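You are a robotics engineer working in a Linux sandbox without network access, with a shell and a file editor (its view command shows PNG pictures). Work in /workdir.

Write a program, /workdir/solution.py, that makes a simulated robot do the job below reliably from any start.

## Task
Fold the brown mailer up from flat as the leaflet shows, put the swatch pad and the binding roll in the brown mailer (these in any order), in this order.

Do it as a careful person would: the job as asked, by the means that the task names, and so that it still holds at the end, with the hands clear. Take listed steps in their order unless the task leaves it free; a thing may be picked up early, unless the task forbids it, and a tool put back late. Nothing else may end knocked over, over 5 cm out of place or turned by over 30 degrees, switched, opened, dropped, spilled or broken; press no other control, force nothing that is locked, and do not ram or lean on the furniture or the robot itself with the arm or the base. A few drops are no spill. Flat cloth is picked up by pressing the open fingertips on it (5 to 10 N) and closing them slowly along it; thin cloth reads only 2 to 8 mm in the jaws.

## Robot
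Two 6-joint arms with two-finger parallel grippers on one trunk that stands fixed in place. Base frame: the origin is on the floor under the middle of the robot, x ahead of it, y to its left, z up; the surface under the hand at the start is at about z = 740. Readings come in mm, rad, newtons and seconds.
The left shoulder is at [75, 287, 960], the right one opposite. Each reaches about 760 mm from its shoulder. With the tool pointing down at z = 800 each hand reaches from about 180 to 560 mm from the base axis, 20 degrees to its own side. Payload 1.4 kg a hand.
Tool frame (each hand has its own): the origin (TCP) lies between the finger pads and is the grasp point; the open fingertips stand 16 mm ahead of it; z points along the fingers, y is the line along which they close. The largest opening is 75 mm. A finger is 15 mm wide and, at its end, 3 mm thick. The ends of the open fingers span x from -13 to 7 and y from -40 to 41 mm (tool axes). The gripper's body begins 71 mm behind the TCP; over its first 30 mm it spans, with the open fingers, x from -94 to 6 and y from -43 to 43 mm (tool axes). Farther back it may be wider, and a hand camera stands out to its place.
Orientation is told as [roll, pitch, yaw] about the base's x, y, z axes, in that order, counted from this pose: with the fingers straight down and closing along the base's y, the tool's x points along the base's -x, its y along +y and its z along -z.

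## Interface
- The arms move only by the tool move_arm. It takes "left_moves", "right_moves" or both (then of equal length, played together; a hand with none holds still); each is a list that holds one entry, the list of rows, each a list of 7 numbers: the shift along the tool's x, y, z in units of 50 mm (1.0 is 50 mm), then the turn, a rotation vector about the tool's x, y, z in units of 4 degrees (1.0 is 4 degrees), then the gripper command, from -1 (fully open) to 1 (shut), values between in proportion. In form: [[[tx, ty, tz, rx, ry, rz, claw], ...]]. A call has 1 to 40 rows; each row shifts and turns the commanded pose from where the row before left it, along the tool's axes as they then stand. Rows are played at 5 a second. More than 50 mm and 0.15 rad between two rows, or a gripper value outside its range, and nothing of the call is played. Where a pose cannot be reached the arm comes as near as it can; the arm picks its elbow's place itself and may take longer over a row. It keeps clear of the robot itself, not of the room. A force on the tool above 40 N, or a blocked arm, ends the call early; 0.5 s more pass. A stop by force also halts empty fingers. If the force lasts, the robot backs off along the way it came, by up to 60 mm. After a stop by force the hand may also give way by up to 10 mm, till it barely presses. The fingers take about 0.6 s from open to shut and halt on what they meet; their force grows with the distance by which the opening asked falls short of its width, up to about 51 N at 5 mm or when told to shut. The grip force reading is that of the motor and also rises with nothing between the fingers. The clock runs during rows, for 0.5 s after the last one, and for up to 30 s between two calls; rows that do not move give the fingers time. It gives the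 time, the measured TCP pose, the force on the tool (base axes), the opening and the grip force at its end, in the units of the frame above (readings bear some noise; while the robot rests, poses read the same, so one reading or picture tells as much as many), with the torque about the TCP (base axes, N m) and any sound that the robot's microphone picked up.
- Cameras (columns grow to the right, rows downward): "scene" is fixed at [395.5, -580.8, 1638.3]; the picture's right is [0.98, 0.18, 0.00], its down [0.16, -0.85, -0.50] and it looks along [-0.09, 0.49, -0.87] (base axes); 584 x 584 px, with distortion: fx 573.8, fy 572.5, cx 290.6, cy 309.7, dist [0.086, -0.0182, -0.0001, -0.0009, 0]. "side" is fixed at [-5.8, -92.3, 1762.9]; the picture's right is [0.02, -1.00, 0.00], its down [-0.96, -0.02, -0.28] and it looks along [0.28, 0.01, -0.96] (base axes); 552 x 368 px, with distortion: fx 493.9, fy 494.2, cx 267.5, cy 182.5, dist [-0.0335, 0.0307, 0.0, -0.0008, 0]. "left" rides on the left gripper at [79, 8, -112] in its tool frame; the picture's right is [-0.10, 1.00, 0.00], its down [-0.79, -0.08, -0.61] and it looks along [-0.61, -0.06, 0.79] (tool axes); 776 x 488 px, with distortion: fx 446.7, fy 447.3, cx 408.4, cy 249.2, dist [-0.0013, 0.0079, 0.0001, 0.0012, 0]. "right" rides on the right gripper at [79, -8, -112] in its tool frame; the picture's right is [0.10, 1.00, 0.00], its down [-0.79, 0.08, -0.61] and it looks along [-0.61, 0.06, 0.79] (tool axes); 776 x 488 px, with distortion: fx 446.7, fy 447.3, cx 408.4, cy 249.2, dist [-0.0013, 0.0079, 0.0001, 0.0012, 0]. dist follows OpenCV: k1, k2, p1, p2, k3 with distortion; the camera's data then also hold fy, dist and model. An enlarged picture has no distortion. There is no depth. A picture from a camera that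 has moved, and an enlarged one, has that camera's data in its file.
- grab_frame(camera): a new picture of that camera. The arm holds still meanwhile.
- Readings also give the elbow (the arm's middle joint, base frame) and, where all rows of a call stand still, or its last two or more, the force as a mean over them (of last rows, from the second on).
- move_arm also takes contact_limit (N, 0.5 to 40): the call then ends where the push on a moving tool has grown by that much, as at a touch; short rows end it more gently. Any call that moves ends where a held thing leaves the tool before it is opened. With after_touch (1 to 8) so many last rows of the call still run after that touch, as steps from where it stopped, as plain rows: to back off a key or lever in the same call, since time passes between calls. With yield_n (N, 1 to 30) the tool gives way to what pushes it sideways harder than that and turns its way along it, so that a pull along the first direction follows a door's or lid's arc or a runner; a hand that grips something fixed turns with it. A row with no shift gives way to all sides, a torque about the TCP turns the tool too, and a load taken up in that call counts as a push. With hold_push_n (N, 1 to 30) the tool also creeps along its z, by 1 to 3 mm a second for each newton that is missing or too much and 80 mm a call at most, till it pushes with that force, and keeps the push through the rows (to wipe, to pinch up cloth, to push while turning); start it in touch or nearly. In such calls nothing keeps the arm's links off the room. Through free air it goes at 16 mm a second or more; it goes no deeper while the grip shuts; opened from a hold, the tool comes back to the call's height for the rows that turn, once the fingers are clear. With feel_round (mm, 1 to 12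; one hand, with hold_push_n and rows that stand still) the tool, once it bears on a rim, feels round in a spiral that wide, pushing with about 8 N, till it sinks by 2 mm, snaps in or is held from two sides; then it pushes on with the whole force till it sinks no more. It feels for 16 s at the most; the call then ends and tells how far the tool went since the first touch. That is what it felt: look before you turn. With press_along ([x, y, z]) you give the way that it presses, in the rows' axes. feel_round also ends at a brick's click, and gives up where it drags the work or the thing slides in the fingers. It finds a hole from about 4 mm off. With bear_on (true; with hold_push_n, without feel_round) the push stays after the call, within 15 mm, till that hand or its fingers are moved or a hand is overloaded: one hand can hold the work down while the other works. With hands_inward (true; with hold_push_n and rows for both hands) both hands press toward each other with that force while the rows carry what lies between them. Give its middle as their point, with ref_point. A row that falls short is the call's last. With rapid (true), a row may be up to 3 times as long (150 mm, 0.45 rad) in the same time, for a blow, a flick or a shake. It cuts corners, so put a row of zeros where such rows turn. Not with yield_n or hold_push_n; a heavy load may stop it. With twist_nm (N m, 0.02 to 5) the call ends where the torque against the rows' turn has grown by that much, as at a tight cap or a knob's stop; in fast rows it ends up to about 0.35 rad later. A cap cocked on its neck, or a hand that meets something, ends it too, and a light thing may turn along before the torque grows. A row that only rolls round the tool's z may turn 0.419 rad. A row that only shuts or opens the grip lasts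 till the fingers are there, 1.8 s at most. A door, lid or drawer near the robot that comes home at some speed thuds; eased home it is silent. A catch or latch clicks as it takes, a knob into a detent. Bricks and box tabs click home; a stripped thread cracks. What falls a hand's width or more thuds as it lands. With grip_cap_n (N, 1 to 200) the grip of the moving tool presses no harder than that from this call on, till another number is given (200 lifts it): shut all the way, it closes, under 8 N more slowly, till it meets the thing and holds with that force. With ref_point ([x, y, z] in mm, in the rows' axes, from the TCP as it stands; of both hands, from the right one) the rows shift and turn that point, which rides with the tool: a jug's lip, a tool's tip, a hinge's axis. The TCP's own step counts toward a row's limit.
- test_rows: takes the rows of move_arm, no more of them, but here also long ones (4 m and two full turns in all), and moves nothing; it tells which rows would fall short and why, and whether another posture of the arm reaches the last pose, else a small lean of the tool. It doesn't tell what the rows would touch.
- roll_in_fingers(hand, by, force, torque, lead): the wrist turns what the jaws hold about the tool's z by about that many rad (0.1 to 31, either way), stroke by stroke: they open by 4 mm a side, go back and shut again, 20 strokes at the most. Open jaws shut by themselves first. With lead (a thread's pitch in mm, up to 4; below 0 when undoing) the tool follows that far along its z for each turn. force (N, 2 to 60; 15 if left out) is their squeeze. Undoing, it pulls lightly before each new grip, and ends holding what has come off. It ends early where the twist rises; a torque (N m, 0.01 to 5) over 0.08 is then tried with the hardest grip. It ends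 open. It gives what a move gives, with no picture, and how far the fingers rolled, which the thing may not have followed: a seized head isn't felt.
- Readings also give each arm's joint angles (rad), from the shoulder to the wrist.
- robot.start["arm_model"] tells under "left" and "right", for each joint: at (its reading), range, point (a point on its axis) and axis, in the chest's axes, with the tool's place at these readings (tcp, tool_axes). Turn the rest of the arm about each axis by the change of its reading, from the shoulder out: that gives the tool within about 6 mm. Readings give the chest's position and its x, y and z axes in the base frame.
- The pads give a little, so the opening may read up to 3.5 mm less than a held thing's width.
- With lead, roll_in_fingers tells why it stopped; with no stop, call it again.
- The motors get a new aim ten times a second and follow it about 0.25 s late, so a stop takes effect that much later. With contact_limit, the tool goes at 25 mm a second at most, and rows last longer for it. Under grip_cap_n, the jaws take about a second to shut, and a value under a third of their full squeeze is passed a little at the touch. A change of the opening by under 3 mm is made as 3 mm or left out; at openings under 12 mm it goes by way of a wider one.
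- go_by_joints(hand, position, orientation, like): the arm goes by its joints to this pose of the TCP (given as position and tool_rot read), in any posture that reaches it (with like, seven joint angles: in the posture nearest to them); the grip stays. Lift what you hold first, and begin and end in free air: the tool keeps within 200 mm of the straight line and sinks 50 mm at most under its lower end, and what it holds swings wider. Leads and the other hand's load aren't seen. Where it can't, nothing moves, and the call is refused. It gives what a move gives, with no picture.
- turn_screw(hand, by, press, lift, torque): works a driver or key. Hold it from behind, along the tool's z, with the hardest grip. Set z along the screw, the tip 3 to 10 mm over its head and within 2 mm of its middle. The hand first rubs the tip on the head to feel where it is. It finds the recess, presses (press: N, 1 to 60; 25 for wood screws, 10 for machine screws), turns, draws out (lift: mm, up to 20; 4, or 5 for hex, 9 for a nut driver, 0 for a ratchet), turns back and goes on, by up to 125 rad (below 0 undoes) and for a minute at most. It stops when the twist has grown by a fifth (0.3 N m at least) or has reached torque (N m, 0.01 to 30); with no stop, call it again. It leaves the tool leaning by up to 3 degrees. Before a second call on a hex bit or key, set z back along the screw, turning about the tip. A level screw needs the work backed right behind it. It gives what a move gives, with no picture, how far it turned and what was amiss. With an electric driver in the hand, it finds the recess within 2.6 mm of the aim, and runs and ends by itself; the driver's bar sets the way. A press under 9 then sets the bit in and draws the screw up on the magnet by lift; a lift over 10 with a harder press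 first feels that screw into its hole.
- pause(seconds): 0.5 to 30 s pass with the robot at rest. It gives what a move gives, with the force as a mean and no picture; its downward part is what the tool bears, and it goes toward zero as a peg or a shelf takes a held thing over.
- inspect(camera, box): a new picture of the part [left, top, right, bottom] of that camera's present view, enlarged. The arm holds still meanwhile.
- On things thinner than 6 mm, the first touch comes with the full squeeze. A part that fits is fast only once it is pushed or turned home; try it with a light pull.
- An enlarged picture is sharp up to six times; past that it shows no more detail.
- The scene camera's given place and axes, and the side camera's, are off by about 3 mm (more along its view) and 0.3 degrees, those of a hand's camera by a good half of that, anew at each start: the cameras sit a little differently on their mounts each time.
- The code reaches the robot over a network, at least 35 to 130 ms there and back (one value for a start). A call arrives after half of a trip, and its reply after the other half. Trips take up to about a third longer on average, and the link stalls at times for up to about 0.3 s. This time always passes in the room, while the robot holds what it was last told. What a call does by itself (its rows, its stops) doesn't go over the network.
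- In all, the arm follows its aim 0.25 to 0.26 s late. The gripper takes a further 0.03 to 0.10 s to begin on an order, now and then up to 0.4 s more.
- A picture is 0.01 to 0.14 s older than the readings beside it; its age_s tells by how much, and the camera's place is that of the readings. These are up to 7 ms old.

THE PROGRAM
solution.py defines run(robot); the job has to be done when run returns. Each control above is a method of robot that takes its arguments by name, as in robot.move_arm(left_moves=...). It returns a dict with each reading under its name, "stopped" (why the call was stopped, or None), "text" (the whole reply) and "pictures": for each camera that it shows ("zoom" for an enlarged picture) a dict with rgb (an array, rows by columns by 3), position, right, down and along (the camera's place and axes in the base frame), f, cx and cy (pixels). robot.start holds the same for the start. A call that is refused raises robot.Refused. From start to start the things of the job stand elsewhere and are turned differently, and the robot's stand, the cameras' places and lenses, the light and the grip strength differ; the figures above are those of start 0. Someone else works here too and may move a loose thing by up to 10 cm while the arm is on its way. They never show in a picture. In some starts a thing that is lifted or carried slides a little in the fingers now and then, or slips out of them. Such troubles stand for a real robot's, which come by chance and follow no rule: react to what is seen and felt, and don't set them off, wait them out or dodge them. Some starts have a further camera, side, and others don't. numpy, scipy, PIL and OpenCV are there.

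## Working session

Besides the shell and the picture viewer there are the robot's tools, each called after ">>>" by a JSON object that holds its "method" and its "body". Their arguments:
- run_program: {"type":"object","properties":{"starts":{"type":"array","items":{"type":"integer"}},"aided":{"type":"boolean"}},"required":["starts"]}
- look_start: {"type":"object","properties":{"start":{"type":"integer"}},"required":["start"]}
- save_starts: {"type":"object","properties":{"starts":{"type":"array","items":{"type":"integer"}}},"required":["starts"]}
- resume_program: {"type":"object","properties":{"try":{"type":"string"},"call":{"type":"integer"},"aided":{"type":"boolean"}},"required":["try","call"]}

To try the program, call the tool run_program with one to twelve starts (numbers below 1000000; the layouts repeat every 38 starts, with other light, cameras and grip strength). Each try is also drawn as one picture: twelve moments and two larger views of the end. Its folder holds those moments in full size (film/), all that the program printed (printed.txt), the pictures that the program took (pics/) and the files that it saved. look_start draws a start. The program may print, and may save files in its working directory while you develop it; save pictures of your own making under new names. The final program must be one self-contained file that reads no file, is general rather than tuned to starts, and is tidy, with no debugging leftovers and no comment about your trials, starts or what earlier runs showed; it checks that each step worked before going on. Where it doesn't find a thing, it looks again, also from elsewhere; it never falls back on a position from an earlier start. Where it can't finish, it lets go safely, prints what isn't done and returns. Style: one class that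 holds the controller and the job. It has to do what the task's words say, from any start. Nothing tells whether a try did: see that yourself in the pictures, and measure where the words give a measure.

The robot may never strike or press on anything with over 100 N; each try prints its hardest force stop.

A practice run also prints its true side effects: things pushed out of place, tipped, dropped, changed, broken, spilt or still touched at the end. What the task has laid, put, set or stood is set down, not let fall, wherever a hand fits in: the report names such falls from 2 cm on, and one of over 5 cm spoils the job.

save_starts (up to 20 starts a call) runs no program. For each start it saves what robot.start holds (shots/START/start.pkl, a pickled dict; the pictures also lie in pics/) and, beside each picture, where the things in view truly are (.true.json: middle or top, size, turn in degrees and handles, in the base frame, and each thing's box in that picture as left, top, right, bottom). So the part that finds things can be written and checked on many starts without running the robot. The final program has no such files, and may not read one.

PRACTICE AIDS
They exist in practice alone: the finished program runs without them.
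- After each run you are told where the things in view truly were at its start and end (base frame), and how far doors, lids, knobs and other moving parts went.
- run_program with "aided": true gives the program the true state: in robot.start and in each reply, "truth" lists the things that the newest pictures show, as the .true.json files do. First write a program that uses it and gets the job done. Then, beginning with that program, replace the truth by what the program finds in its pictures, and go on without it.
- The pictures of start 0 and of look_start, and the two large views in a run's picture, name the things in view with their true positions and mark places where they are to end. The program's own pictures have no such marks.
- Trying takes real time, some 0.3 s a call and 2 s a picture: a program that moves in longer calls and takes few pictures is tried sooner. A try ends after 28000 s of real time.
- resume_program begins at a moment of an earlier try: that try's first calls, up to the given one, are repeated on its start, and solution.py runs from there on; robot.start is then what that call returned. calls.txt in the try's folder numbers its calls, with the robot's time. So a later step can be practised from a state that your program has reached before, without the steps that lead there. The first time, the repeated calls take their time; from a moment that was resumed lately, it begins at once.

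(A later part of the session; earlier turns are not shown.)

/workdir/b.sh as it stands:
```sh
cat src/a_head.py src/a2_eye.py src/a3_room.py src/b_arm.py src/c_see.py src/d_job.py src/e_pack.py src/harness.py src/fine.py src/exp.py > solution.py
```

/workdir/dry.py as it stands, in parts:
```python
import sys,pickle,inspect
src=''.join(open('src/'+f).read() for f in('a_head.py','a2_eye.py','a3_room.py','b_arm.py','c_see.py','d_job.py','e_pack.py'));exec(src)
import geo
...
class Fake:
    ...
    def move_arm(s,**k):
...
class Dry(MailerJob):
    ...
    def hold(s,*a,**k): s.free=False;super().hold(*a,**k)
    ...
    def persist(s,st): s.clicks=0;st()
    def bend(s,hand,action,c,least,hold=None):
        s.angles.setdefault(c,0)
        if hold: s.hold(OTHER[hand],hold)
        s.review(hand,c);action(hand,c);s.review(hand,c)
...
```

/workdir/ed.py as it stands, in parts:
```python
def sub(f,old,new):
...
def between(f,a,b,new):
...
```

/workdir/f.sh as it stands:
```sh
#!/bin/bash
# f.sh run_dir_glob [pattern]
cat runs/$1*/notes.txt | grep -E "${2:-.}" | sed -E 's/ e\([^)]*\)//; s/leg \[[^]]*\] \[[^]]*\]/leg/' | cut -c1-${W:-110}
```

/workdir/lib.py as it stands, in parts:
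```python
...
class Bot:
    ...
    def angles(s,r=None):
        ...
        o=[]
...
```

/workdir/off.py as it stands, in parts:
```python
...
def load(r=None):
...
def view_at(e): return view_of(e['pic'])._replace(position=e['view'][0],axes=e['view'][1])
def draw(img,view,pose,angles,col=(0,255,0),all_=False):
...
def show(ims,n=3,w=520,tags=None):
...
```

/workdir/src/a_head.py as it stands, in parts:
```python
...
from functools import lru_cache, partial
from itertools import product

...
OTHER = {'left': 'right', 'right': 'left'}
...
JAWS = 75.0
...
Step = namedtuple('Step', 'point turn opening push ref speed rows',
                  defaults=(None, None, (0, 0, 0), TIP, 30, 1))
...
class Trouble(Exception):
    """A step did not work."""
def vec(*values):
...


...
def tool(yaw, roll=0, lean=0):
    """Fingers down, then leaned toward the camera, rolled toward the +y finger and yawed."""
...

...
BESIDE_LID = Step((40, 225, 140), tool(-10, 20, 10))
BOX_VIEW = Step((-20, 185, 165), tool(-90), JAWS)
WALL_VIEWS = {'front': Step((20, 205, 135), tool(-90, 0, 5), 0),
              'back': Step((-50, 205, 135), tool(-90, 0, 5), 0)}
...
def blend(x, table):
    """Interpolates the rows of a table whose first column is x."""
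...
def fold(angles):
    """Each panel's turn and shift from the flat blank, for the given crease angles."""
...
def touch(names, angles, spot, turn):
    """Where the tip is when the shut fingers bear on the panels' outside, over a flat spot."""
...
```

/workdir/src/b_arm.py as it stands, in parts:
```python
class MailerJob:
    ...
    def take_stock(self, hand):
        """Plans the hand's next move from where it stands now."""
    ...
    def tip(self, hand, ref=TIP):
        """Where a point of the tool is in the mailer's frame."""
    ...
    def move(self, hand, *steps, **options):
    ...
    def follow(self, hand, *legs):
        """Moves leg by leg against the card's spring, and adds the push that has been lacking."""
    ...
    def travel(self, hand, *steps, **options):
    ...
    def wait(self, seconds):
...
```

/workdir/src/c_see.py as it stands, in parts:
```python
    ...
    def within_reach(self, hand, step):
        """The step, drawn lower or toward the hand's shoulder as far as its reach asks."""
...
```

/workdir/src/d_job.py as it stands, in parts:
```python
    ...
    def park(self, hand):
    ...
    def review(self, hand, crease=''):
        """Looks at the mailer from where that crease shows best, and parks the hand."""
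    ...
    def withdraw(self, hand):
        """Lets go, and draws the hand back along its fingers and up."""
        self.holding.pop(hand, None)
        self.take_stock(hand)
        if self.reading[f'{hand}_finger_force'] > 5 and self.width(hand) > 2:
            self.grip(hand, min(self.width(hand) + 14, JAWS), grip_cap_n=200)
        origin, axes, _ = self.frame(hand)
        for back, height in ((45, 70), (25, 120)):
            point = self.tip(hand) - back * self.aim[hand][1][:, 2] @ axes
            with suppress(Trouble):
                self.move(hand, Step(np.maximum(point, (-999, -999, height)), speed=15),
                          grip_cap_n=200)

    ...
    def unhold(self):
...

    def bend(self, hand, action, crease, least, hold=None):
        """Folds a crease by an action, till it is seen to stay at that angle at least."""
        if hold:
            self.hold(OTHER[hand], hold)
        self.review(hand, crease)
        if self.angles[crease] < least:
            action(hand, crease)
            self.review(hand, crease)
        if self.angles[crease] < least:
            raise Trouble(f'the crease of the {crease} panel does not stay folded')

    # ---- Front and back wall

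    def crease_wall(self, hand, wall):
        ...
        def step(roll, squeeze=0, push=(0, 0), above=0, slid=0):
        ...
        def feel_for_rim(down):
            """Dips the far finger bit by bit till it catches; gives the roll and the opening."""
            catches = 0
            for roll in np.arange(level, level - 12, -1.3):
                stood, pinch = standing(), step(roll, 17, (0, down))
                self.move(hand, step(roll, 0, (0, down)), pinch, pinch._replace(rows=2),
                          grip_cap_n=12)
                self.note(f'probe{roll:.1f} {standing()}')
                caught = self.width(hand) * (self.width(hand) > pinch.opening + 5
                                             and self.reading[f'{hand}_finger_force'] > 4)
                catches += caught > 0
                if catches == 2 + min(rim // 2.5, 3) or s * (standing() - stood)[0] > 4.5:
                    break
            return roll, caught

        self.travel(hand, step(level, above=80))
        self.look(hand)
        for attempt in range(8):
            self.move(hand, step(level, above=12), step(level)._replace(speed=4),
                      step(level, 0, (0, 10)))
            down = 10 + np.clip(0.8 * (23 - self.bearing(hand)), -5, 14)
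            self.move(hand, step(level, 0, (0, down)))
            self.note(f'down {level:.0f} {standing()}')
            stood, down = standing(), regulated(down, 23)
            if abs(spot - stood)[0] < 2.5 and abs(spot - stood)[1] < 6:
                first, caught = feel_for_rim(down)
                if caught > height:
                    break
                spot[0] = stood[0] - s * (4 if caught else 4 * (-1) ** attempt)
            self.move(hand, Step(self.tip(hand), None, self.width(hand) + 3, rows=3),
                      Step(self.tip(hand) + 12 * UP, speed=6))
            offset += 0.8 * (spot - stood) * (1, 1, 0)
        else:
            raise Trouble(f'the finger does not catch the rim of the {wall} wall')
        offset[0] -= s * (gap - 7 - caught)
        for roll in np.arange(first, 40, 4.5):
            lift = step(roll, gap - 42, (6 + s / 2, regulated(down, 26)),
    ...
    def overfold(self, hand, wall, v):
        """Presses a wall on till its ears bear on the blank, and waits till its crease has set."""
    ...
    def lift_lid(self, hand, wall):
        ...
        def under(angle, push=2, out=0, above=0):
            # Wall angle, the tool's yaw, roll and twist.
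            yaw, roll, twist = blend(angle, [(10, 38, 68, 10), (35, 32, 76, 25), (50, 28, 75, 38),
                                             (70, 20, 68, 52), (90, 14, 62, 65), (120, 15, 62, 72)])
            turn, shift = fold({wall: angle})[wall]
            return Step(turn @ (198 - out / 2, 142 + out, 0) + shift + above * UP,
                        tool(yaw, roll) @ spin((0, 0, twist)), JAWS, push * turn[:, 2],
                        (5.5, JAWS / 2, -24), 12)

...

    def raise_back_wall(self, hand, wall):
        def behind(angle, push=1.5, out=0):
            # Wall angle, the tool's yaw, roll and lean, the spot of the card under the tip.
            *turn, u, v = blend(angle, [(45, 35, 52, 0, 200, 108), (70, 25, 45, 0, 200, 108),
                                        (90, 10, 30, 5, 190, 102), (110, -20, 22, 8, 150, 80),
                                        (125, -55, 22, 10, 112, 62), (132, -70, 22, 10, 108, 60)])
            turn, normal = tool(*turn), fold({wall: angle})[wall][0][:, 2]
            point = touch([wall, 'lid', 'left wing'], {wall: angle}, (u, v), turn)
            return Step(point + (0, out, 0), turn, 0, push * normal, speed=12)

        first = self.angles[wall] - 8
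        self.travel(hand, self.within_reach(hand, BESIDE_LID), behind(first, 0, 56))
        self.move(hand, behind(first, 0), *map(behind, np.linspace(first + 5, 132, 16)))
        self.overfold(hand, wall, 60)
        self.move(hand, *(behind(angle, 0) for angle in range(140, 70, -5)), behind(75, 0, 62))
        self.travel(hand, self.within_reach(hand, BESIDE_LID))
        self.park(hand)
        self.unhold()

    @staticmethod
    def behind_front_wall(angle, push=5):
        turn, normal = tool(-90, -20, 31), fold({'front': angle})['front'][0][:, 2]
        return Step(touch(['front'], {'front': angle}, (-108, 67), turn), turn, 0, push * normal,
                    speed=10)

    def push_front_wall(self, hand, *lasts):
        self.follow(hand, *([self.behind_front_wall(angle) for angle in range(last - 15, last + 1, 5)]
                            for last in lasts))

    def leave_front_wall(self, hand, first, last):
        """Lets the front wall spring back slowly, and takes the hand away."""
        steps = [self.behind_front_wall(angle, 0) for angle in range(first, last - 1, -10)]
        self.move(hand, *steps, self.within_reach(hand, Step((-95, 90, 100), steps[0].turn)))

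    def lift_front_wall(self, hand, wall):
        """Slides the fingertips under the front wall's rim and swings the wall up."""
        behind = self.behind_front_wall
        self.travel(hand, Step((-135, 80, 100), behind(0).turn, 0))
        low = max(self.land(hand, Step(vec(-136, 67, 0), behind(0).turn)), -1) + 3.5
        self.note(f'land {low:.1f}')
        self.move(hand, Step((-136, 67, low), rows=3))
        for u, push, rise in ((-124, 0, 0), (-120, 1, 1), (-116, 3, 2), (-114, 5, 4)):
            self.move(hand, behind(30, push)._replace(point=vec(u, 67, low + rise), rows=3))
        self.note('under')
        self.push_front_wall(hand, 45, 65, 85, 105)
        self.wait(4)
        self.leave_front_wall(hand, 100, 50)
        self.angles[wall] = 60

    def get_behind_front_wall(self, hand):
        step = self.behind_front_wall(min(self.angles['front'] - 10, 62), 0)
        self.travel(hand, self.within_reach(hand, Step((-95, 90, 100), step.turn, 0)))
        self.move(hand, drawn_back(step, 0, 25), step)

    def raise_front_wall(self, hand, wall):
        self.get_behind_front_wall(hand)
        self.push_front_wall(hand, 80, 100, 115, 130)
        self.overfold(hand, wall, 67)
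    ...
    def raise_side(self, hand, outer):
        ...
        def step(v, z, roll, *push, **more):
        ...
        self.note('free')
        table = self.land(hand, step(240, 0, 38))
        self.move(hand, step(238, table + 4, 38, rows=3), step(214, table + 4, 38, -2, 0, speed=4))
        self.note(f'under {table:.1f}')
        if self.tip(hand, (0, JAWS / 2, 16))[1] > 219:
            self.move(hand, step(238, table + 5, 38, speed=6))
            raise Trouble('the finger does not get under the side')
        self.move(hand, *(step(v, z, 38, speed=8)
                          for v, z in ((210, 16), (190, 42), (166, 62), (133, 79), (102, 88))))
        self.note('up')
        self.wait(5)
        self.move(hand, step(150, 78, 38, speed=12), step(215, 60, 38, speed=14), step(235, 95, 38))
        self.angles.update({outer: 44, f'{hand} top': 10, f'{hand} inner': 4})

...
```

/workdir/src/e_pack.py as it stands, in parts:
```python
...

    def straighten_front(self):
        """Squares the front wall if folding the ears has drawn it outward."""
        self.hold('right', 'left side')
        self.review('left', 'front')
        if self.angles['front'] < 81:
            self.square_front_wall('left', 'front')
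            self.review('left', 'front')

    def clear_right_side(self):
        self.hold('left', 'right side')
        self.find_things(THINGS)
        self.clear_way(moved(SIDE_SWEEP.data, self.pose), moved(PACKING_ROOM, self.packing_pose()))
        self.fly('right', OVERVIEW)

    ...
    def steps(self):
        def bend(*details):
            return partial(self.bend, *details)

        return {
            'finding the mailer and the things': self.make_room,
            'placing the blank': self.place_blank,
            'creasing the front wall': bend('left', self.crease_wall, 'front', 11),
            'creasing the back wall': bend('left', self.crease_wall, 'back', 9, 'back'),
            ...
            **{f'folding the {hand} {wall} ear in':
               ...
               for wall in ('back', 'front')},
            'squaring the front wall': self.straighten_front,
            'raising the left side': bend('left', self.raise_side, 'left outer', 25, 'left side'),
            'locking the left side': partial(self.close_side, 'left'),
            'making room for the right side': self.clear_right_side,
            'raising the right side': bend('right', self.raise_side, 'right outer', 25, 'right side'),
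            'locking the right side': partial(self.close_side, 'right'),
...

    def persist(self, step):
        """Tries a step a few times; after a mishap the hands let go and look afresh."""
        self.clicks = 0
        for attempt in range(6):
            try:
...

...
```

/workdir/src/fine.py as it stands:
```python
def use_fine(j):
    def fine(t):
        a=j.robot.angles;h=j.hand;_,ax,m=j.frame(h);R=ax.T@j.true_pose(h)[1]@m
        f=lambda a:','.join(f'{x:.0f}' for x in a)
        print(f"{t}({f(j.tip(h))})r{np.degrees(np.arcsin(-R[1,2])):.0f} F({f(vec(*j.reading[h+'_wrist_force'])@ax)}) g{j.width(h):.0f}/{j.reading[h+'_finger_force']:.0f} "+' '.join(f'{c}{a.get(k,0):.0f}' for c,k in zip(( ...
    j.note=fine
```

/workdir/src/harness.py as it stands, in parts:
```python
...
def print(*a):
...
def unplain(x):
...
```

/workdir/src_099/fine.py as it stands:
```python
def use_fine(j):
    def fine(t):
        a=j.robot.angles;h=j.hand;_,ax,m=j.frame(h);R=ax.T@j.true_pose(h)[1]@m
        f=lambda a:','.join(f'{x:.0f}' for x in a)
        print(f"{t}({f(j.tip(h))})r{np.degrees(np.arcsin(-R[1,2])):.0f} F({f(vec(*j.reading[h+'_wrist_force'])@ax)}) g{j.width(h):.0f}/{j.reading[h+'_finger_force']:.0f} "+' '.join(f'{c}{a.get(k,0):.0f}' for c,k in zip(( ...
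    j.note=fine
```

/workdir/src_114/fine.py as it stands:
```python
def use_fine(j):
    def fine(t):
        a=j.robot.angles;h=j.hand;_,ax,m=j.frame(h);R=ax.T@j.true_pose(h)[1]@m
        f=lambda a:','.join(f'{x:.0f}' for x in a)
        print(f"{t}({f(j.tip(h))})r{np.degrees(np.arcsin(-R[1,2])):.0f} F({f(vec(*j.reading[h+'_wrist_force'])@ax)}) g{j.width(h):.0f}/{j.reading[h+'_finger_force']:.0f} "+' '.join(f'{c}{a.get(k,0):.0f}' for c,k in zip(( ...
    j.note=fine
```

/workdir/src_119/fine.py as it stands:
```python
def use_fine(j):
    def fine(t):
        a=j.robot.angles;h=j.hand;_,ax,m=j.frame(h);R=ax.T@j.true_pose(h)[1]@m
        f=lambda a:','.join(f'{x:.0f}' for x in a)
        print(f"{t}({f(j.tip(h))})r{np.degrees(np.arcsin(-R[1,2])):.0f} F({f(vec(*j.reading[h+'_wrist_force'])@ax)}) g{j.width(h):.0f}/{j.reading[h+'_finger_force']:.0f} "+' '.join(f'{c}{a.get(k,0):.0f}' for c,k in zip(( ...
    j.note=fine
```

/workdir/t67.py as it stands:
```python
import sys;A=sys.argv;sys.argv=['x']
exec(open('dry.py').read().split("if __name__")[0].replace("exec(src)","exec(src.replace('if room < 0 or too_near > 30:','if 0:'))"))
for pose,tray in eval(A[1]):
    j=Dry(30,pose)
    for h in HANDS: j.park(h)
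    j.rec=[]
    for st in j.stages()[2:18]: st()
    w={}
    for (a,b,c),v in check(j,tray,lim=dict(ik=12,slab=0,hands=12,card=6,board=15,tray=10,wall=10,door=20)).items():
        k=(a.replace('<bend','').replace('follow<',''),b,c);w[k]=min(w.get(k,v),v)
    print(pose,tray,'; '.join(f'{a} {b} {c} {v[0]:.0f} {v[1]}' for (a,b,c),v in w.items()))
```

```bash
cd /workdir; W=120 ./f.sh 120_start31 | sed -n '/stage 6/,/\[62.\] TR/p' | grep -v saw;  W=120 ./f.sh 120_start5 | sed -n '/stage 13/,/\[886\] TR/p;/stage 16/,/\[1051\] TR/p' | grep -v saw
```

```text
== stage 6 at 592.8
[603] hold: l(-14,39,5) F(3,-2,15) g50/0   
[604] hold: l(-16,40,3) F(2,1,23) g50/0   
[605] look48 n86 a0.94 front:15/16: r(-73,220,145) F(2,0,0) g0/45   
[613] land 7.4: r(-143,68,4) F(-2,2,8) g0/45   
[618] under: r(-122,66,10) F(-5,2,3) g0/45   
[621] TROUBLE a move ended early (stopped in row 3 (right hand): the force on the tool passed its limit at 40 N (the rea
== stage 13 at 791.0
[792] look58 n166 a0.99 Lo:-0/0: l(-70,220,149) F(2,0,0) g0/41   
[794] look59 n52 a0.98 : l(-14,192,99) F(-1,0,1) g75/0   
[803] rim 4.1: l(-13,196,14) F(1,14,12) g75/1   
[804] rim 5.2: l(-13,196,14) F(1,12,10) g75/1   
[805] lift4: l(-14,195,16) F(0,7,-1) g75/0   
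[806] lift12: l(-14,193,25) F(2,7,-1) g75/1 Lo=2 Lt=4 Li=3  
[807] lift22: l(-14,190,34) F(0,8,-1) g75/1 Lt=7 Li=7  
[808] lift31: l(-14,186,44) F(0,9,0) g75/0 Lt=12 Li=12  
[810] lift38: l(-15,182,51) F(0,7,1) g75/1 Lt=18 Li=15  
[811] lift43: l(-15,176,56) F(0,6,1) g75/1 Lo=0 Lt=28  
[812] lift47: l(-15,170,61) F(-2,7,4) g75/0 Lt=35 Li=17  
[816] held: l(-15,170,61) F(-1,6,3) g75/1   
[818] free: l(-14,218,60) F(-1,-2,0) g75/0 Lt=16 Li=4  
[826] under 5.0: l(-15,184,35) F(1,1,-1) g75/0   
[831] up: l(-14,77,111) F(-2,3,1) g75/1 Lo=60 Lt=60 Li=14  
[842] look60 n150 a0.78 Lo:36/32: l(-67,223,149) F(1,0,-1) g75/0 Lo=32 Lt=31 Li=6  
== stage 14 at 841.5
[844] look61 n159 a0.78 : l(-68,223,150) F(2,1,0) g75/0   
[851] 160,64: l(-14,166,61) F(1,2,0) g13/0 Lo=36 Lt=34  
[853] 128,82: l(-14,135,80) F(-1,1,-1) g13/0 Lo=60 Lt=40  
[855] 101,89: l(-15,106,89) F(2,1,0) g13/0 Lo=78 Lt=41  
[856] 86,85: l(-14,90,86) F(-3,1,1) g13/0 Lo=86 Lt=47 Li=9  
[857] 76,77: l(-14,81,78) F(-2,0,2) g13/0 Lo=90 Lt=58 Li=12  
[858] 93,75: l(-14,101,75) F(1,0,3) g13/0 Lo=68 Lt=78 Li=14  
[860] 107,68: l(-15,120,67) F(1,-1,2) g13/0 Lo=46 Lt=94  
[861] 119,58: l(-15,132,57) F(1,0,2) g13/0 Lo=28 Lt=105  
[862] 129,47: l(-14,140,47) F(1,0,2) g13/0 Lo=15 Lt=113  
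[868] held: l(-15,140,47) F(0,0,2) g13/0   
[869] 145,62: l(-14,155,60) F(-1,0,-2) g13/0 Lo=29 Lt=77 Li=7  
[871] 175,70: l(-13,184,69) F(-1,0,1) g13/0 Lt=66  
[875] 150,66: l(-15,175,41) F(1,1,-1) g66/0   
[876] 122,74: l(-15,145,50) F(1,2,-1) g63/0 Lo=53 Lt=69  
[878] 104,77: l(-15,124,58) F(1,1,0) g57/0 Lo=63 Lt=74  
[879] 86,76: l(-15,104,61) F(2,2,-1) g50/0 Lo=70 Lt=79  
[881] 68,70: l(-15,89,58) F(1,3,0) g45/3 Lo=91 back=78 Lt=73 Lbe=109  
[882] 67,59: l(-15,86,56) F(-2,7,12) g44/0 Lfe=119 Lt=63 Li=30  
[883] 69,43: l(-18,87,50) F(-3,14,35) g38/10 Lfe=134 Lt=38 Lbe=105 Li=69  
[886] TROUBLE a move ended early (stopped in row 2 (left hand): the force on the tool passed its limit at 45 N (the read
== stage 16 at 994.6
[995] look67 n209 a0.98 Ro:0/0: r(-78,217,150) F(-1,0,0) g75/0   
[998] look68 n50 a1.00 : r(-15,191,100) F(-2,1,0) g75/0   
[1010] rim -1.2: r(-20,187,9) F(3,10,9) g75/2   
[1011] lift4: r(-19,188,12) F(3,6,-1) g75/2   
[1012] lift12: r(-18,187,19) F(0,6,0) g75/2 Ro=3 Rt=2 Ri=2  
[1013] lift22: r(-19,186,28) F(0,7,0) g75/3 Rt=6 Ri=6  
[1014] lift31: r(-18,183,37) F(0,6,1) g75/3 Ro=5 Rt=8 Ri=8  
[1015] lift38: r(-18,180,44) F(0,6,0) g75/2 Rt=12 Ri=11  
[1016] lift43: r(-18,177,50) F(4,5,1) g75/2 Rt=15 Ri=15  
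[1017] lift47: r(-18,171,54) F(-1,6,2) g75/3 Ro=0 Rt=27 Ri=17  
[1018] lift50: r(-19,167,58) F(-3,7,2) g75/2 Rt=32  
[1023] held: r(-19,165,59) F(-2,6,3) g75/2 Rt=34  
[1025] free: r(-17,219,60) F(0,-1,1) g75/0 Rt=15 Ri=6  
[1035] under -0.7: r(-19,184,30) F(0,0,0) g75/0   
[1040] up: r(-17,76,109) F(-3,1,0) g75/0 Rfe=74 Ro=6  
[1051] look69 n157 a0.81 Ro:12/6: r(-71,221,149) F(1,-1,-1) g75/0 Rt=39  
[1051] TROUBLE the crease of the right outer panel does not stay folded: r(-71,221,149) F(1,-1,-1) g75/0   
```

```bash
cd /workdir; grep -E "look|stage|held" runs/120_start5/notes.txt | sed -n '/stage 8/,/stage 17/p' | sed -E 's/: [lr]\([^)]*\) e\([^)]*\) F\([^)]*\) g[0-9]+\/[0-9]+//' | cut -c1-110 | head -50; cat > t97.py <<'E'
from off import *
L,S=load('120_11');L=unplain(L);ims=[]
for i in (46,47):
    e=L[i];v=view_at(e);ims.append(draw(e['pic']['rgb'].copy(),v,e['tpose'] if e['tpose'] is not None else e['pose'],e['tangles']))
    print(i,{k:round(a) for k,a in e['angles'].items()})
show(ims,2,700)
E
python3 t97.py; cat src/a2_eye.py | sed -n '/^def outline/,$p'
```

```text
== stage 8 at 522.5
[526] look46 n128 a0.94 Rbe:-23/-23   
[533] look47 n98 a0.89 Rbe:-23/-23   
[562] held   
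[573] look48 n87 a0.84 Rbe:88/91 Rbe=91  
== stage 9 at 576.7
[580] look49 n113 a0.97 Rfe:-18/-19   
[615] held   
[626] look50 n106 a0.98 Rfe:88/89 Rfe=89  
== stage 10 at 630.0
[650] look51 n118 a0.92 Lbe:-23/-23   
[658] look52 n75 a0.92 Lbe:-23/-23   
[687] held   
[698] look53 n128 a0.97 Lbe:94/95 Lbe=95  
== stage 11 at 701.7
[705] look54 n118 a0.96 Lfe:-18/-19   
[740] held Lfe=159  
[750] look55 n113 a0.98 Lfe:88/95 Lfe=95  
== stage 12 at 754.5
[758] look56 n108 a0.98 front:81/81   
[787] look57 n117 a0.98 front:89/90 front=90  
== stage 13 at 791.0
[792] look58 n166 a0.99 Lo:-0/0   
[794] look59 n52 a0.98    
[816] held   
[842] look60 n150 a0.78 Lo:36/32 Lo=32 Lt=31 Li=6  
== stage 14 at 841.5
[844] look61 n159 a0.78    
[868] held   
[898] look62 n169 a0.94  front=88 Rfe=84 Lfe=95 Lo=50 back=80 Lt=63 Lbe=95 Li=34  
[911] look63 n180 a0.95    
[924] look64 n197 a0.98    
[976] look65 n164 a1.00    
== stage 15 at 975.7
== stage 16 at 994.6
[995] look67 n209 a0.98 Ro:0/0   
[998] look68 n50 a1.00    
[1023] held Rt=34  
[1051] look69 n157 a0.81 Ro:12/6 Rt=39  
[1059] look70 n175 a0.97   M[-3  1  0] 
[1071] look71 n175 a0.73    
[1081] look72 n168 a0.79 Ro:8/6   
[1096] look74 n181 a0.97    
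[1108] look75 n167 a0.72    
[1125] look76 n152 a0.82 Ro:15/6   
[1140] look78 n171 a0.99   M[-3  1  0] 
46 {'front': 86, 'back': 82, 'left back ear': -28, 'right back ear': 88, 'left front ear': -12, 'right front ear': -12}
47 {'front': 86, 'back': 80, 'left back ear': -28, 'right back ear': 88, 'left front ear': -12, 'right front ear': 90}
def outline(view, pose, angles):
    """The rim points that form the card's outline: their numbers, and their flat points."""
    turns, shifts = placed(pose, angles)
    turn, shift = turns[EDGE_PANEL], shifts[EDGE_PANEL]
    eye = np.einsum('ni,nij->nj', view.position - shift, turn) - EDGE_POINT
    rim_shows = (eye * EDGE_NORMAL).sum(1) > 0
    flat = EDGE_POINT + np.outer(np.sign(eye[:, 2]) * np.where(rim_shows, -1, 1), UP * CARD / 2)
    clear = np.all([np.isinf(first_hit(view.position, np.einsum(
        'nij,nj->ni', turn, EDGE_POINT + out * EDGE_NORMAL) + shift, turns, shifts))
        for out in (1.5, 5)], 0)
    broadside = abs(eye[:, 2]) > 0.1 * np.linalg.norm(eye, axis=1)
    chosen = np.flatnonzero(clear & broadside)
    return chosen, flat[chosen]


def carried(pose, angles, chosen, flat):
    """Flat points of the chosen rim points' panels, in the base frame."""
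    turns, shifts = placed(pose, angles)
    return np.einsum('nij,nj->ni', turns[EDGE_PANEL[chosen]], flat) + shifts[EDGE_PANEL[chosen]]


def find_edges(view, pose, angles, reach):
    """Seeks the step from card to table across the expected outline, `reach` pixels each way."""
    chosen, flat = outline(view, pose, angles)
    normals = EDGE_NORMAL[chosen]
    at, out, along = (project(view, carried(pose, angles, chosen, flat + step))
                      for step in (0, normals, np.cross(normals, UP)))
    across = (along - at)[:, ::-1] * (1, -1)
    across *= (np.sign(((out - at) * across).sum(1))
               / (np.linalg.norm(across, axis=1) + 1e-9))[:, None]
    offsets = np.arange(-reach - 3, reach + 3.1, 0.5)
    line = at[:, None] + across[:, None] * offsets[:, None]
    warmth = sample(view.colour[..., 0] - view.colour[..., 2], line)
    drop = ((warmth[:, 4:-8] - warmth[:, 8:-4]) * sample(view.card, line[:, :-12])
            * sample(view.table, line[:, 12:]))
    best = np.clip(drop.argmax(1), 1, drop.shape[1] - 2)
    before, peak, after = (drop[np.arange(len(at)), best + k] for k in (-1, 0, 1))
    finer = np.clip((before - after) / (2 * (before - 2 * peak + after) - 1e-6), -1, 1)
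    pixels = at + across * (offsets[6:-6][best] + finer / 2)[:, None]
    seen = peak > 12
    return Edges(chosen[seen], flat[seen], pixels[seen], across[seen])


def misfit(view, pose, angles, edges):
    """How many pixels each found edge lies from where this mailer would have it."""
    at = project(view, carried(pose, angles, edges.chosen, edges.flat))
    return ((at - edges.pixels) * edges.across).sum(1)


def nudged(view, change):
    """The view with its camera turned (degrees) and shifted (mm) a little."""
    return view._replace(axes=spin(change[:3]) @ view.axes, position=view.position + change[3:])


def align(view, pose, angles, camera_doubt, pose_doubt, angle_doubt, reaches):
    """Fits camera, pose and crease angles to the edges in a view, each within its doubt."""
    names = list(angle_doubt)
    doubt = np.r_[np.repeat(camera_doubt, 3), np.repeat(pose_doubt, (2, 1)),
                  list(angle_doubt.values())]

    def unpack(x):
        x = x * doubt
        return (nudged(view, x[:6]), pose + x[6:9],
                {**angles, **{name: angles.get(name, 0) + d for name, d in zip(names, x[9:])}})

    x = np.zeros(len(doubt))
    for reach in reaches:
        edges = find_edges(*unpack(x), reach)
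        for _ in range(3):
            off = misfit(*unpack(x), edges)
            slopes = np.array([misfit(*unpack(x + 0.01 * step), edges) - off
                               for step in np.eye(len(x))]) / 0.01
            weighted = slopes / (1 + (5 * off / reach) ** 2) / reach
            x = x - np.linalg.solve(weighted @ slopes.T + np.eye(len(x)), weighted @ off + x)
    good = abs(misfit(*unpack(x), edges)) < 1.5
    spread = doubt * np.sqrt(np.diag(np.linalg.inv(weighted @ slopes.T + np.eye(len(x)))))
    return Fit(*unpack(x), Edges(*(part[good] for part in edges)), spread[6:9],
               dict(zip(names, spread[9:])))


def hangs_on(name, crease):
    return name is not None and (name == crease or hangs_on(PANELS[name].parent, crease))


def silhouette(view, pose, angles):
    """Which pixels the mailer would cover, in a picture of a quarter of the size."""
    covered = np.zeros_like(view.card[::4, ::4])
    for panel, turn, shift in zip(PANELS.values(), *placed(pose, angles)):
        pixels = project(view, panel.corners @ turn.T[:2] + CARD / 2 * turn[:, 2] + shift)
        cv2.fillConvexPoly(covered, np.int32(pixels.clip(-9999, 9999)), 1, shift=2)
    return covered


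def rim_score(view, pose, angles, chosen):
    """The share of these rim points at which the picture steps from card to something else."""
    points = np.array([carried(pose, angles, chosen, EDGE_POINT[chosen] + out * EDGE_NORMAL[chosen])
                       for out in (-3.5, 3.5)])
    shown = first_hit(view.position, points[0], *placed(pose, angles)) > 0.98
    pixels = project(view, points)
    inner, outer = sample(view.colour, pixels)
    step = np.linalg.norm(inner - outer, axis=1) / (np.linalg.norm(inner + outer, axis=1) + 1)
    return np.mean(np.minimum(step / 0.1, 1) * shown * outer.any(1) * sample(view.card, pixels[0]))


def seek_angle(view, pose, angles, crease):
    """The angle of a crease that best explains the picture."""
    chosen = np.flatnonzero(np.array([hangs_on(name, crease) for name in PANELS])[EDGE_PANEL])
    tried = np.arange(-80, 140, 3.0) if 'ear' in crease else np.arange(0, 110, 1.5)
    trials = [{**angles, crease: angle} for angle in tried]
    covers = np.array([silhouette(view, pose, trial) for trial in trials])
    changing = (covers.sum((1, 2)) - covers.min(0).sum()).max()
    scores = ((covers * (view.card - view.table)[::4, ::4]).sum((1, 2)) / max(changing, 200)
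              + [rim_score(view, pose, trial, chosen) for trial in trials]
              - abs(tried - angles.get(crease, 0)) / 1000)
    return tried[scores.argmax()]


def outline_scores(view, pose, angles, turns, shifts):
    """For rigid moves of the mailer, the share of its outline that parts card from table."""
    chosen, flat = (part[::3] for part in outline(view, pose, angles))
    pairs = np.array([carried(pose, angles, chosen, flat + out * EDGE_NORMAL[chosen])
                      for out in (-9, 9)])
    sign = cv2.GaussianBlur(view.card - view.table, (0, 0), 2)
    scores = []
    for first in range(0, len(turns), 2000):
        moved = (pairs @ turns[first:first + 2000, None].swapaxes(-1, -2)
                 + shifts[first:first + 2000, None, None])
        inner, outer = sample(sign, project(view, moved)).swapaxes(0, 1)
        scores.append((np.minimum(inner, -outer) + (inner - outer) / 4).mean(1) / 1.5)
    return np.concatenate(scores)


def lattice(*spans):
    """All combinations of values, each from minus to plus its span in the given steps."""
    axes = [np.arange(-(span // step), span // step + 1) * step for span, step in spans]
    return np.stack(np.meshgrid(*axes), -1).reshape(-1, len(spans)).astype(float)


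def seek_mailer(view, pose, angles, far, turned):
    """The best pose of the mailer within that far and that many degrees, with its score."""
    for moves in (lattice((far, 14), (far, 14), (turned, 5)), lattice((9, 3), (9, 3), (3, 1))):
        turns = Rotation.from_euler('z', moves[:, 2:], degrees=True).as_matrix()
        centre = vec(pose[0], pose[1], 0)
        scores = outline_scores(view, pose, angles, turns,
                                centre - turns @ centre + moves * (1, 1, 0))
        pose = pose + moves[scores.argmax()]
    return pose, scores.max()


def seek_camera(view, pose):
    """The view with its camera turned so that it best shows the flat blank at this pose."""
    for moves in (lattice((7.5, 1.5), (7.5, 1.5), (6, 3)), lattice((1, 0.5), (1, 0.5), (2, 1))):
        turns = view.axes.T @ Rotation.from_rotvec(moves, degrees=True).as_matrix() @ view.axes
        scores = outline_scores(view, pose, {}, turns, view.position - turns @ view.position)
        view = view._replace(axes=view.axes @ turns[scores.argmax()])
    return view


def agreement(view, pose, angles):
    """The share of the expected outline that the picture bears out, where it can tell."""
    chosen, flat = outline(view, pose, angles)
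    inner, outer = (project(view, carried(pose, angles, chosen, flat + out * EDGE_NORMAL[chosen]))
                    for out in (-6, 6))
    right = (sample(view.card, inner) * sample(view.table, outer)).sum()
    wrong = np.maximum(sample(view.table, inner),
                       sample(view.card, inner) * sample(view.card, outer)).sum()
    return (right + 8) / (right + wrong + 8)


def read_mailer(view, pose, angles, creases):
    """Fits the mailer's pose and crease angles to a view; these creases may lie anywhere."""
    loose = {name: 3 for name, angle in angles.items() if angle}
    fit = align(view, pose, angles, (0.25, 1), (4, 1.5), {**loose, **dict.fromkeys(creases, 8)},
                (16, 8, 4))
    if len(fit.edges.chosen) > 25:
        pose = fit.pose
    for crease in creases:
        angles = {**angles, crease: seek_angle(view, pose, angles, crease)}
    if not creases:
        return fit
    return align(view, pose, angles, (0.25, 1), (3, 1), {**loose, **dict.fromkeys(creases, 4)},
                 (8, 4))
```

View /workdir/v/a.png

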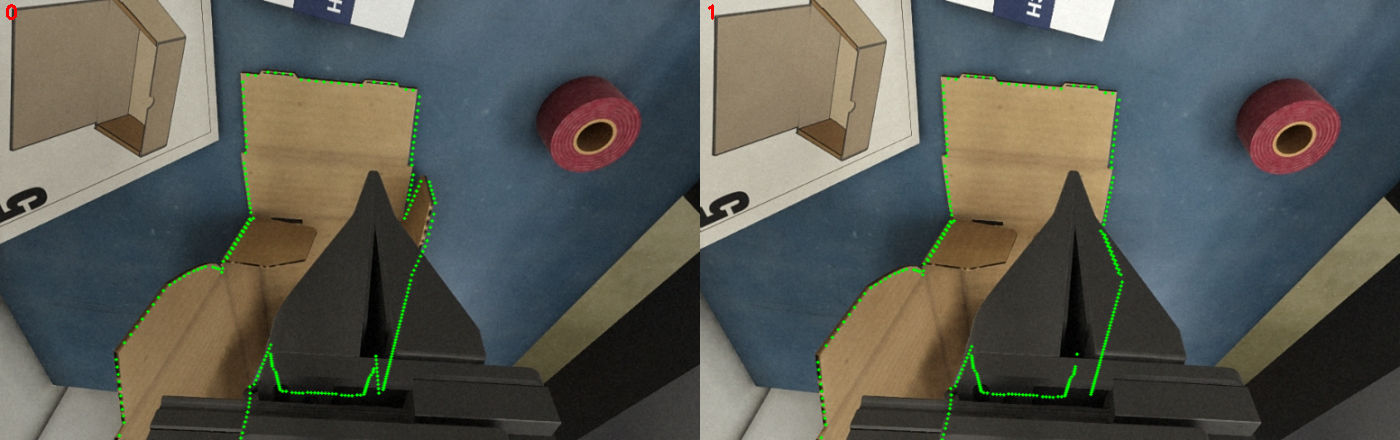

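```bash
cd /workdir; cat > src/exp.py <<'E'
LAST=-1
def setup(j):
    r=j.robot
    p0=vec(*r.move_arm(left_moves=[[[0,0,0,0,0,0,-1]]*2])['left_position'])
    a=r.move_arm(left_moves=[[[-.8,0,0,0,0,0,-1]]*10]);print(a['text'][:700]);p1=vec(*a['left_position'])
    b=r.move_arm(left_moves=[[[.8,0,0,0,0,0,-1]]*3]);p2=vec(*b['left_position']);print(p0,p1,p2,a['left_tool_rot'],b['left_tool_rot'],b['stopped'],[k for k in b if 'reach' in k])
E
sh b.sh
```

```text
(no output)
```

>>> {"method": "run_program", "body": {"starts": [28]}}

```text
start 28: the program ran to its end; ended at 4 s after 3 calls; force stops 0; side effects: none; picture: runs/122_start28/film.png
truly, at the start (base frame, mm): brown mailer middle [342.0, 189.0, 741.0], turned -65.0 degrees; swatch pad middle [400.0, -65.0, 752.0], turned 21.0 degrees; brown mailer inside top [345.0, 190.0, 743.0], turned -65.0 degrees; binding roll middle [240.0, -64.0, 756.0], turned -55.0 degrees; tray middle [289.0, -335.0, 767.0], turned -90.0 degrees; brown mailer left outer wall middle [285.0, 309.0, 741.0], turned to 0.0 degrees (shut 90.0, open 0.0); brown mailer front wall middle [258.0, 149.0, 741.0], turned to 0.0 degrees (shut 90.0, open 0.0); brown mailer back wall middle [426.0, 228.0, 741.0], turned to -0.0 degrees (shut 90.0, open 0.0); brown mailer left wall top middle [271.0, 338.0, 741.0], turned to 0.0 degrees (shut 90.0, open 0.0); brown mailer left front ear middle [204.0, 266.0, 741.0], turned to -0.0 degrees (shut 90.0, open 0.0); brown mailer left back ear middle [370.0, 344.0, 741.0], turned to 0.0 degrees (shut 90.0, open 0.0); brown mailer left inner wall middle [258.0, 367.0, 741.0], turned to 0.0 degrees (shut 90.0, open 0.0); green tag middle [455.0, -520.0, 780.0], turned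 -90.0 degrees; brown mailer right outer wall middle [398.0, 69.0, 741.0], turned to 0.0 degrees (shut 90.0, open 0.0); brown mailer lid middle [509.0, 267.0, 741.0], turned to -0.0 degrees (shut 90.0, open 0.0); brown mailer right front ear middle [313.0, 33.0, 741.0], turned to -0.0 degrees (shut 90.0, open 0.0)
truly, at the end (base frame, mm): brown mailer middle [342.0, 189.0, 741.0], turned -65.0 degrees; swatch pad middle [400.0, -65.0, 752.0], turned 21.0 degrees; brown mailer inside top [345.0, 190.0, 743.0], turned -65.0 degrees; binding roll middle [240.0, -64.0, 756.0], turned -55.0 degrees; tray middle [289.0, -335.0, 767.0], turned -90.0 degrees; brown mailer left outer wall middle [285.0, 309.0, 741.0], turned to 0.0 degrees (shut 90.0, open 0.0); brown mailer front wall middle [258.0, 149.0, 741.0], turned to 0.0 degrees (shut 90.0, open 0.0); brown mailer back wall middle [426.0, 228.0, 741.0], turned to -0.0 degrees (shut 90.0, open 0.0); brown mailer left wall top middle [271.0, 338.0, 741.0], turned to 0.0 degrees (shut 90.0, open 0.0); brown mailer left front ear middle [204.0, 266.0, 741.0], turned to -0.0 degrees (shut 90.0, open 0.0); brown mailer left back ear middle [370.0, 344.0, 741.0], turned to 0.0 degrees (shut 90.0, open 0.0); brown mailer left inner wall middle [258.0, 367.0, 741.0], turned to 0.0 degrees (shut 90.0, open 0.0); green tag middle [455.0, -520.0, 780.0], turned -90.0 degrees; brown mailer right outer wall middle [398.0, 69.0, 741.0], turned to 0.0 degrees (shut 90.0, open 0.0); brown mailer lid middle [509.0, 267.0, 741.0], turned to -0.0 degrees (shut 90.0, open 0.0); brown mailer right front ear middle [313.0, 33.0, 741.0], turned to -0.0 degrees (shut 90.0, open 0.0)
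truly, parts that move: brown mailer left outer wall turns from 90 (shut) to 0 (open) degrees: 0 at the start, 0 to 0 on the way, 0 at the end; brown mailer front wall turns from 90 (shut) to 0 (open) degrees: 0 at the start, 0 to 0 on the way, 0 at the end; brown mailer back wall turns from 90 (shut) to 0 (open) degrees: -0 at the start, -0 to -0 on the way, -0 at the end; brown mailer left wall top turns from 90 (shut) to 0 (open) degrees: 0 at the start, 0 to 0 on the way, 0 at the end; brown mailer left front ear turns from 90 (shut) to 0 (open) degrees: -0 at the start, -0 to -0 on the way, -0 at the end; brown mailer left back ear turns from 90 (shut) to 0 (open) degrees: 0 at the start, 0 to 0 on the way, 0 at the end; brown mailer left inner wall turns from 90 (shut) to 0 (open) degrees: 0 at the start, 0 to 0 on the way, 0 at the end; brown mailer right outer wall turns from 90 (shut) to 0 (open) degrees: 0 at the start, 0 to 0 on the way, 0 at the end
```

```bash
cd /workdir; cat runs/122*/notes.txt
```

```text
clock: 2.5
left_position: [442.6, 226.3, 978.2]
left_tool_rot: [0.004, -0.008, 0.004]
left_wrist_force: [-2.6, 0.6, -1.7]
left_moment: [0.0, 0.0, -0.03]
left_grip_width: 75.1
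left_finger_force: 0.1
left_joint angles: [0.173, 0.672, 0.0, 0.93, 1.532, 1.576, 0.176]
left_elbow: [241.9, 268.1, 1167.0]
left hand out of reach, approached as far as the arm can: row 4 (row 4: joint 4 at its end (1 is at the shoulder); short by 43.0 mm and 0.0 rad)
right_position: [295.3, -406.5, 984.1]
right_tool_rot: [-0.009, 0.0, -0.004]
right_wrist_force: [0.4, 0.4, -0.2]
right_moment: [0.03, 0.0, 0.01]
right_grip_width: 75.1
right_finger_force: 0.1
right_joint angles: [-0.36, 0.098, 0.0, 1.705, 1.335, 1.578, -0.
[324.4 226.1 978.6] [442.6 226.3 978.2] [321.7 229.8 975.1] [0.004, -0.008, 0.004] [0.002, -0.003, 0.0] None []
== stage 0 at 0.0
```

```bash
cd /workdir; cp -r src src_120; cat > e2.py <<'E'
from ed import *
sub('d_job.py',"""        self.holding.pop(hand, None)
        self.take_stock(hand)
""","""        self.holding.pop(hand, None)
""")
between('d_job.py',"    def bend(self","    # ---- Front and back wall",'''    def touch_up(self, hand, action, crease, least, hold=None):
        """Folds a crease by an action, unless it is seen to stand at that angle at least."""
        if hold:
            self.hold(OTHER[hand], hold)
        self.review(hand, crease)
        if self.angles[crease] < least:
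            action(hand, crease)
            self.review(hand, crease)

    def bend(self, hand, action, crease, least, hold=None):
        self.touch_up(hand, action, crease, least, hold)
        if self.angles[crease] < least:
            raise Trouble(f'the crease of the {crease} panel does not stay folded')

''')
sub('d_job.py',"grip_cap_n=12)","grip_cap_n=7.9)")
sub('d_job.py',"""        for attempt in range(8):
            self.move(hand, step(level, above=12)""","""        spots = cycle((60, 55, 62, 57))
        for _ in range(9):
            self.move(hand, step(level, above=12)""")
sub('d_job.py',"spot[0] = stood[0] - s * (4 if caught else 4 * (-1) ** attempt)","spot[0] = stood[0] - 4 * s if caught else s * next(spots)")
sub('a_head.py',"import product","import cycle, product")
sub('d_job.py',"[(10, 38, 68, 10), (35, 32, 76, 25), (50, 28, 75, 38),","[(10, 57, 68, 10), (35, 44, 76, 25), (50, 32, 75, 38),")
sub('d_job.py',"(198 - out / 2,","(183 - out / 2,")
between('d_job.py',"    def raise_back_wall(","    @staticmethod\n    def behind_front_wall",'''    @staticmethod
    def behind_back_wall(angle, push=1.5, out=0):
        # Wall angle, the tool's yaw, roll and lean, the spot of the card under the tip.
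        *turn, u, v = blend(angle, [(55, 47, 50, 0, 184, 108), (70, 30, 45, 0, 195, 108),
                                    (90, 10, 30, 5, 190, 102), (110, -20, 22, 8, 150, 80),
                                    (125, -55, 22, 10, 112, 62), (132, -70, 22, 10, 108, 60)])
        turn, normal = tool(*turn), fold({'back': angle})['back'][0][:, 2]
        point = touch(['back', 'lid', 'left wing'], {'back': angle}, (u, v), turn)
        return Step(point + (0, out, 0), turn, 0, push * normal, speed=12)

    def push_back_wall(self, hand, last):
        """Gets behind the lid from the side, and pushes the back wall up by it."""
        behind, first = self.behind_back_wall, min(self.angles['back'] - 6, 72)
        self.travel(hand, self.within_reach(hand, BESIDE_LID), behind(first, 0, 48))
        self.move(hand, behind(first, 0),
                  *map(behind, np.linspace(first + 5, last, int(last - first) // 5)))

    def leave_back_wall(self, hand, first):
        self.move(hand, *(self.behind_back_wall(angle, 0) for angle in range(first, 70, -5)),
                  self.behind_back_wall(75, 0, 62))
        self.travel(hand, self.within_reach(hand, BESIDE_LID))

    def raise_back_wall(self, hand, wall):
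        self.push_back_wall(hand, 132)
        self.overfold(hand, wall, 60)
        self.leave_back_wall(hand, 140)
        self.park(hand)
        self.unhold()

    def square_back_wall(self, hand, wall):
        """Pushes the back wall upright again, so that its ears sink below the sides' tops."""
        self.push_back_wall(hand, 92)
        self.follow(hand, *[[self.behind_back_wall(96)]] * 3)
        self.wait(8)
        self.leave_back_wall(hand, 90)
        self.angles[wall] = 85

''')
sub('d_job.py',"((210, 16), (190, 42), (166, 62), (133, 79), (102, 88))","((210, 15), (190, 38), (166, 56), (135, 72), (104, 81))")
sub('a_head.py',"'front': Step((20, 205, 135), tool(-90, 0, 5), 0)","'front': Step((-35, 205, 135), tool(-90, 0, 5), JAWS)")
between('e_pack.py',"    def straighten_front(","    def clear_right_side","")
sub('e_pack.py',"""            'squaring the front wall': self.straighten_front,
""","""            'squaring the back wall': mend('left', self.square_back_wall, 'back', 84, 'left side'),
            'squaring the front wall': mend('left', self.square_front_wall, 'front', 84, 'left side'),
""")
sub('e_pack.py',"""            'raising the right side':""","""            **{f'checking the {ear}': mend('right', self.fold_ear, ear, 76, 'right side')
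               for ear in ('right back ear', 'right front ear')},
            'raising the right side':""")
sub('e_pack.py',"""        def bend(*details):
            return partial(self.bend, *details)

""","""        bend, mend = partial(partial, self.bend), partial(partial, self.touch_up)
""")
sub('e_pack.py',"""        self.clicks = 0
        for attempt in range(6):""","""        self.clicks = 0
        for attempt in range(8):""")
E
python3 e2.py; printf 'LAST=30\ndef setup(j):\n    pass\n' > src/exp.py; sh b.sh; sed -i "s/def bend(s,hand,action,c,least,hold=None):/def bend(s,*a): s.touch_up(*a)\n    def touch_up(s,hand,action,c,least,hold=None):/" dry.py; sed -i 's/\[2:18\]/[2:21]/' t67.py; python3 t67.py "[((389,127,8),(289,-385)),((389,165,8),(289,-335)),((417,160,10),(339,-335)),((417,215,10),(339,-235)),((417,60,10),(389,-435)),((428,235,14),(489,-235))]"; cat smoke.py
```

```text
(389, 127, 8) (289, -385) lift_lid<touch_up l door 4 [208,145,38]M; push_back_wall<raise_back_wall l door 1 [183,146,63]M; land<land r slab -8 [-136,-67,-2]M; lift_front_wall<touch_up r slab -8 [-136,-67,-3]M; fold_ear<touch_up r board 3 [109,-131,41]M; fold_ear r board 4 [105,-134,41]M
(389, 165, 8) (289, -335) lift_lid<touch_up l door 10 [203,155,37]M; push_back_wall<raise_back_wall l door 4 [183,156,63]F; land<land r slab -8 [-136,-67,-2]M; lift_front_wall<touch_up r slab -8 [-136,-67,-3]M; fold_ear<touch_up r board -0 [112,-127,41]M; fold_ear r board 2 [105,-134,41]M
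(417, 160, 10) (339, -335) fold_ear<touch_up r board 14 [109,-131,41]M
(417, 215, 10) (339, -235) fold_ear<touch_up r board 1 [112,-127,41]M; fold_ear r board 6 [105,-134,41]M; fold_ear<touch_up r tray 7 [-103,-138,17]M; fold_ear r tray 5 [-84,-147,20]M
(417, 60, 10) (389, -435) 
(428, 235, 14) (489, -235) 
"""smoke.py run stage: runs solution.py against a kinematic fake from that checkpoint; prints the call to resume from"""
import sys,pickle,glob,os,runpy,numpy as np,cv2
from scipy.spatial.transform import Rotation
R=sys.argv[1].split('_');d=os.path.abspath(glob.glob(f'runs/{int(R[0]):03d}_'+('start'+R[1] if R[1:] else '*'))[0]);S=pickle.load(open(d+'/states.pkl','rb'))[int(sys.argv[2])]
pics=pickle.load(open('shots/25/start.pkl','rb'))['pictures'];FD=np.diag([-1.,1,-1])
class Fake:
    class Refused(Exception): pass
    def __init__(s):
        s.P={h:(p,(S['order'][h]['v'] if isinstance(S['order'][h],dict) else S['order'][h])[1]) for h,p in zip(('left','right'),S['_pos'])};s.g=dict(S['opening']);s.t=S['_clock'];s.start=s.rep()
        if s.t==0: s.start=pickle.load(open('/workdir/shots/25/start.pkl','rb'))
    def rep(s):
        r={'stopped':None,'clock':s.t,'text':'','pictures':{}}
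        for h in s.P: r.update({h+'_position':s.P[h][0],h+'_tool_rot':Rotation.from_matrix(s.P[h][1]@FD).as_euler('xyz'),h+'_grip_width':max(s.g[h],9),h+'_finger_force':10,h+'_wrist_force':(0,0,0),h+'_moment':(0,0,0)})
        return r
    def move_arm(s,**k):
        for h in s.P:
            for r in k.get(h+'_moves',[[]])[0]:
                r=np.array(r);assert np.linalg.norm(r[:3])<=1 and np.linalg.norm(r[3:6])*4<=8.59
                p,R=s.P[h];s.P[h]=p+R@r[:3]*50,R@cv2.Rodrigues(np.radians(r[3:6]*4))[0];s.g[h]=(1-r[6])*37.5
        s.t+=.7+.2*max(len(v[0]) for n,v in k.items() if 'moves' in n);return s.rep()
    def pause(s,seconds): s.t+=seconds;return s.rep()
    def grab_frame(s,camera):
        p=dict(pics[camera if camera in pics else 'scene'])
        if camera in s.P: m=S['mount'][camera];x,R=s.P[camera];A=m[1]@R.T;p.update(position=x+R@m[0],right=A[0],down=A[1],along=A[2])
        return {'pictures':{camera:p},'text':'','stopped':None,'clock':s.t}
os.makedirs('/tmp/smoke',exist_ok=True);os.chdir('/tmp/smoke');open('notes.txt','w').close()
f=Fake();runpy.run_path('/workdir/solution.py')['run'](f);t=open('notes.txt').read()
print(t[t.index('EXC'):][:400] if 'EXC' in t else f'ok {f.t-S["_clock"]:.0f} s, {len(t)} chars')
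print('resume',os.path.basename(d),[l.split()[:2] for l in open(d+'/calls.txt') if abs(float(l.split()[1])-S['_clock'])<.7])
```

```bash
cd /workdir; sed -i 's/grip_cap_n=7.9)/grip_cap_n=10)/' src/d_job.py; sh b.sh
```

```text
(no output)
```

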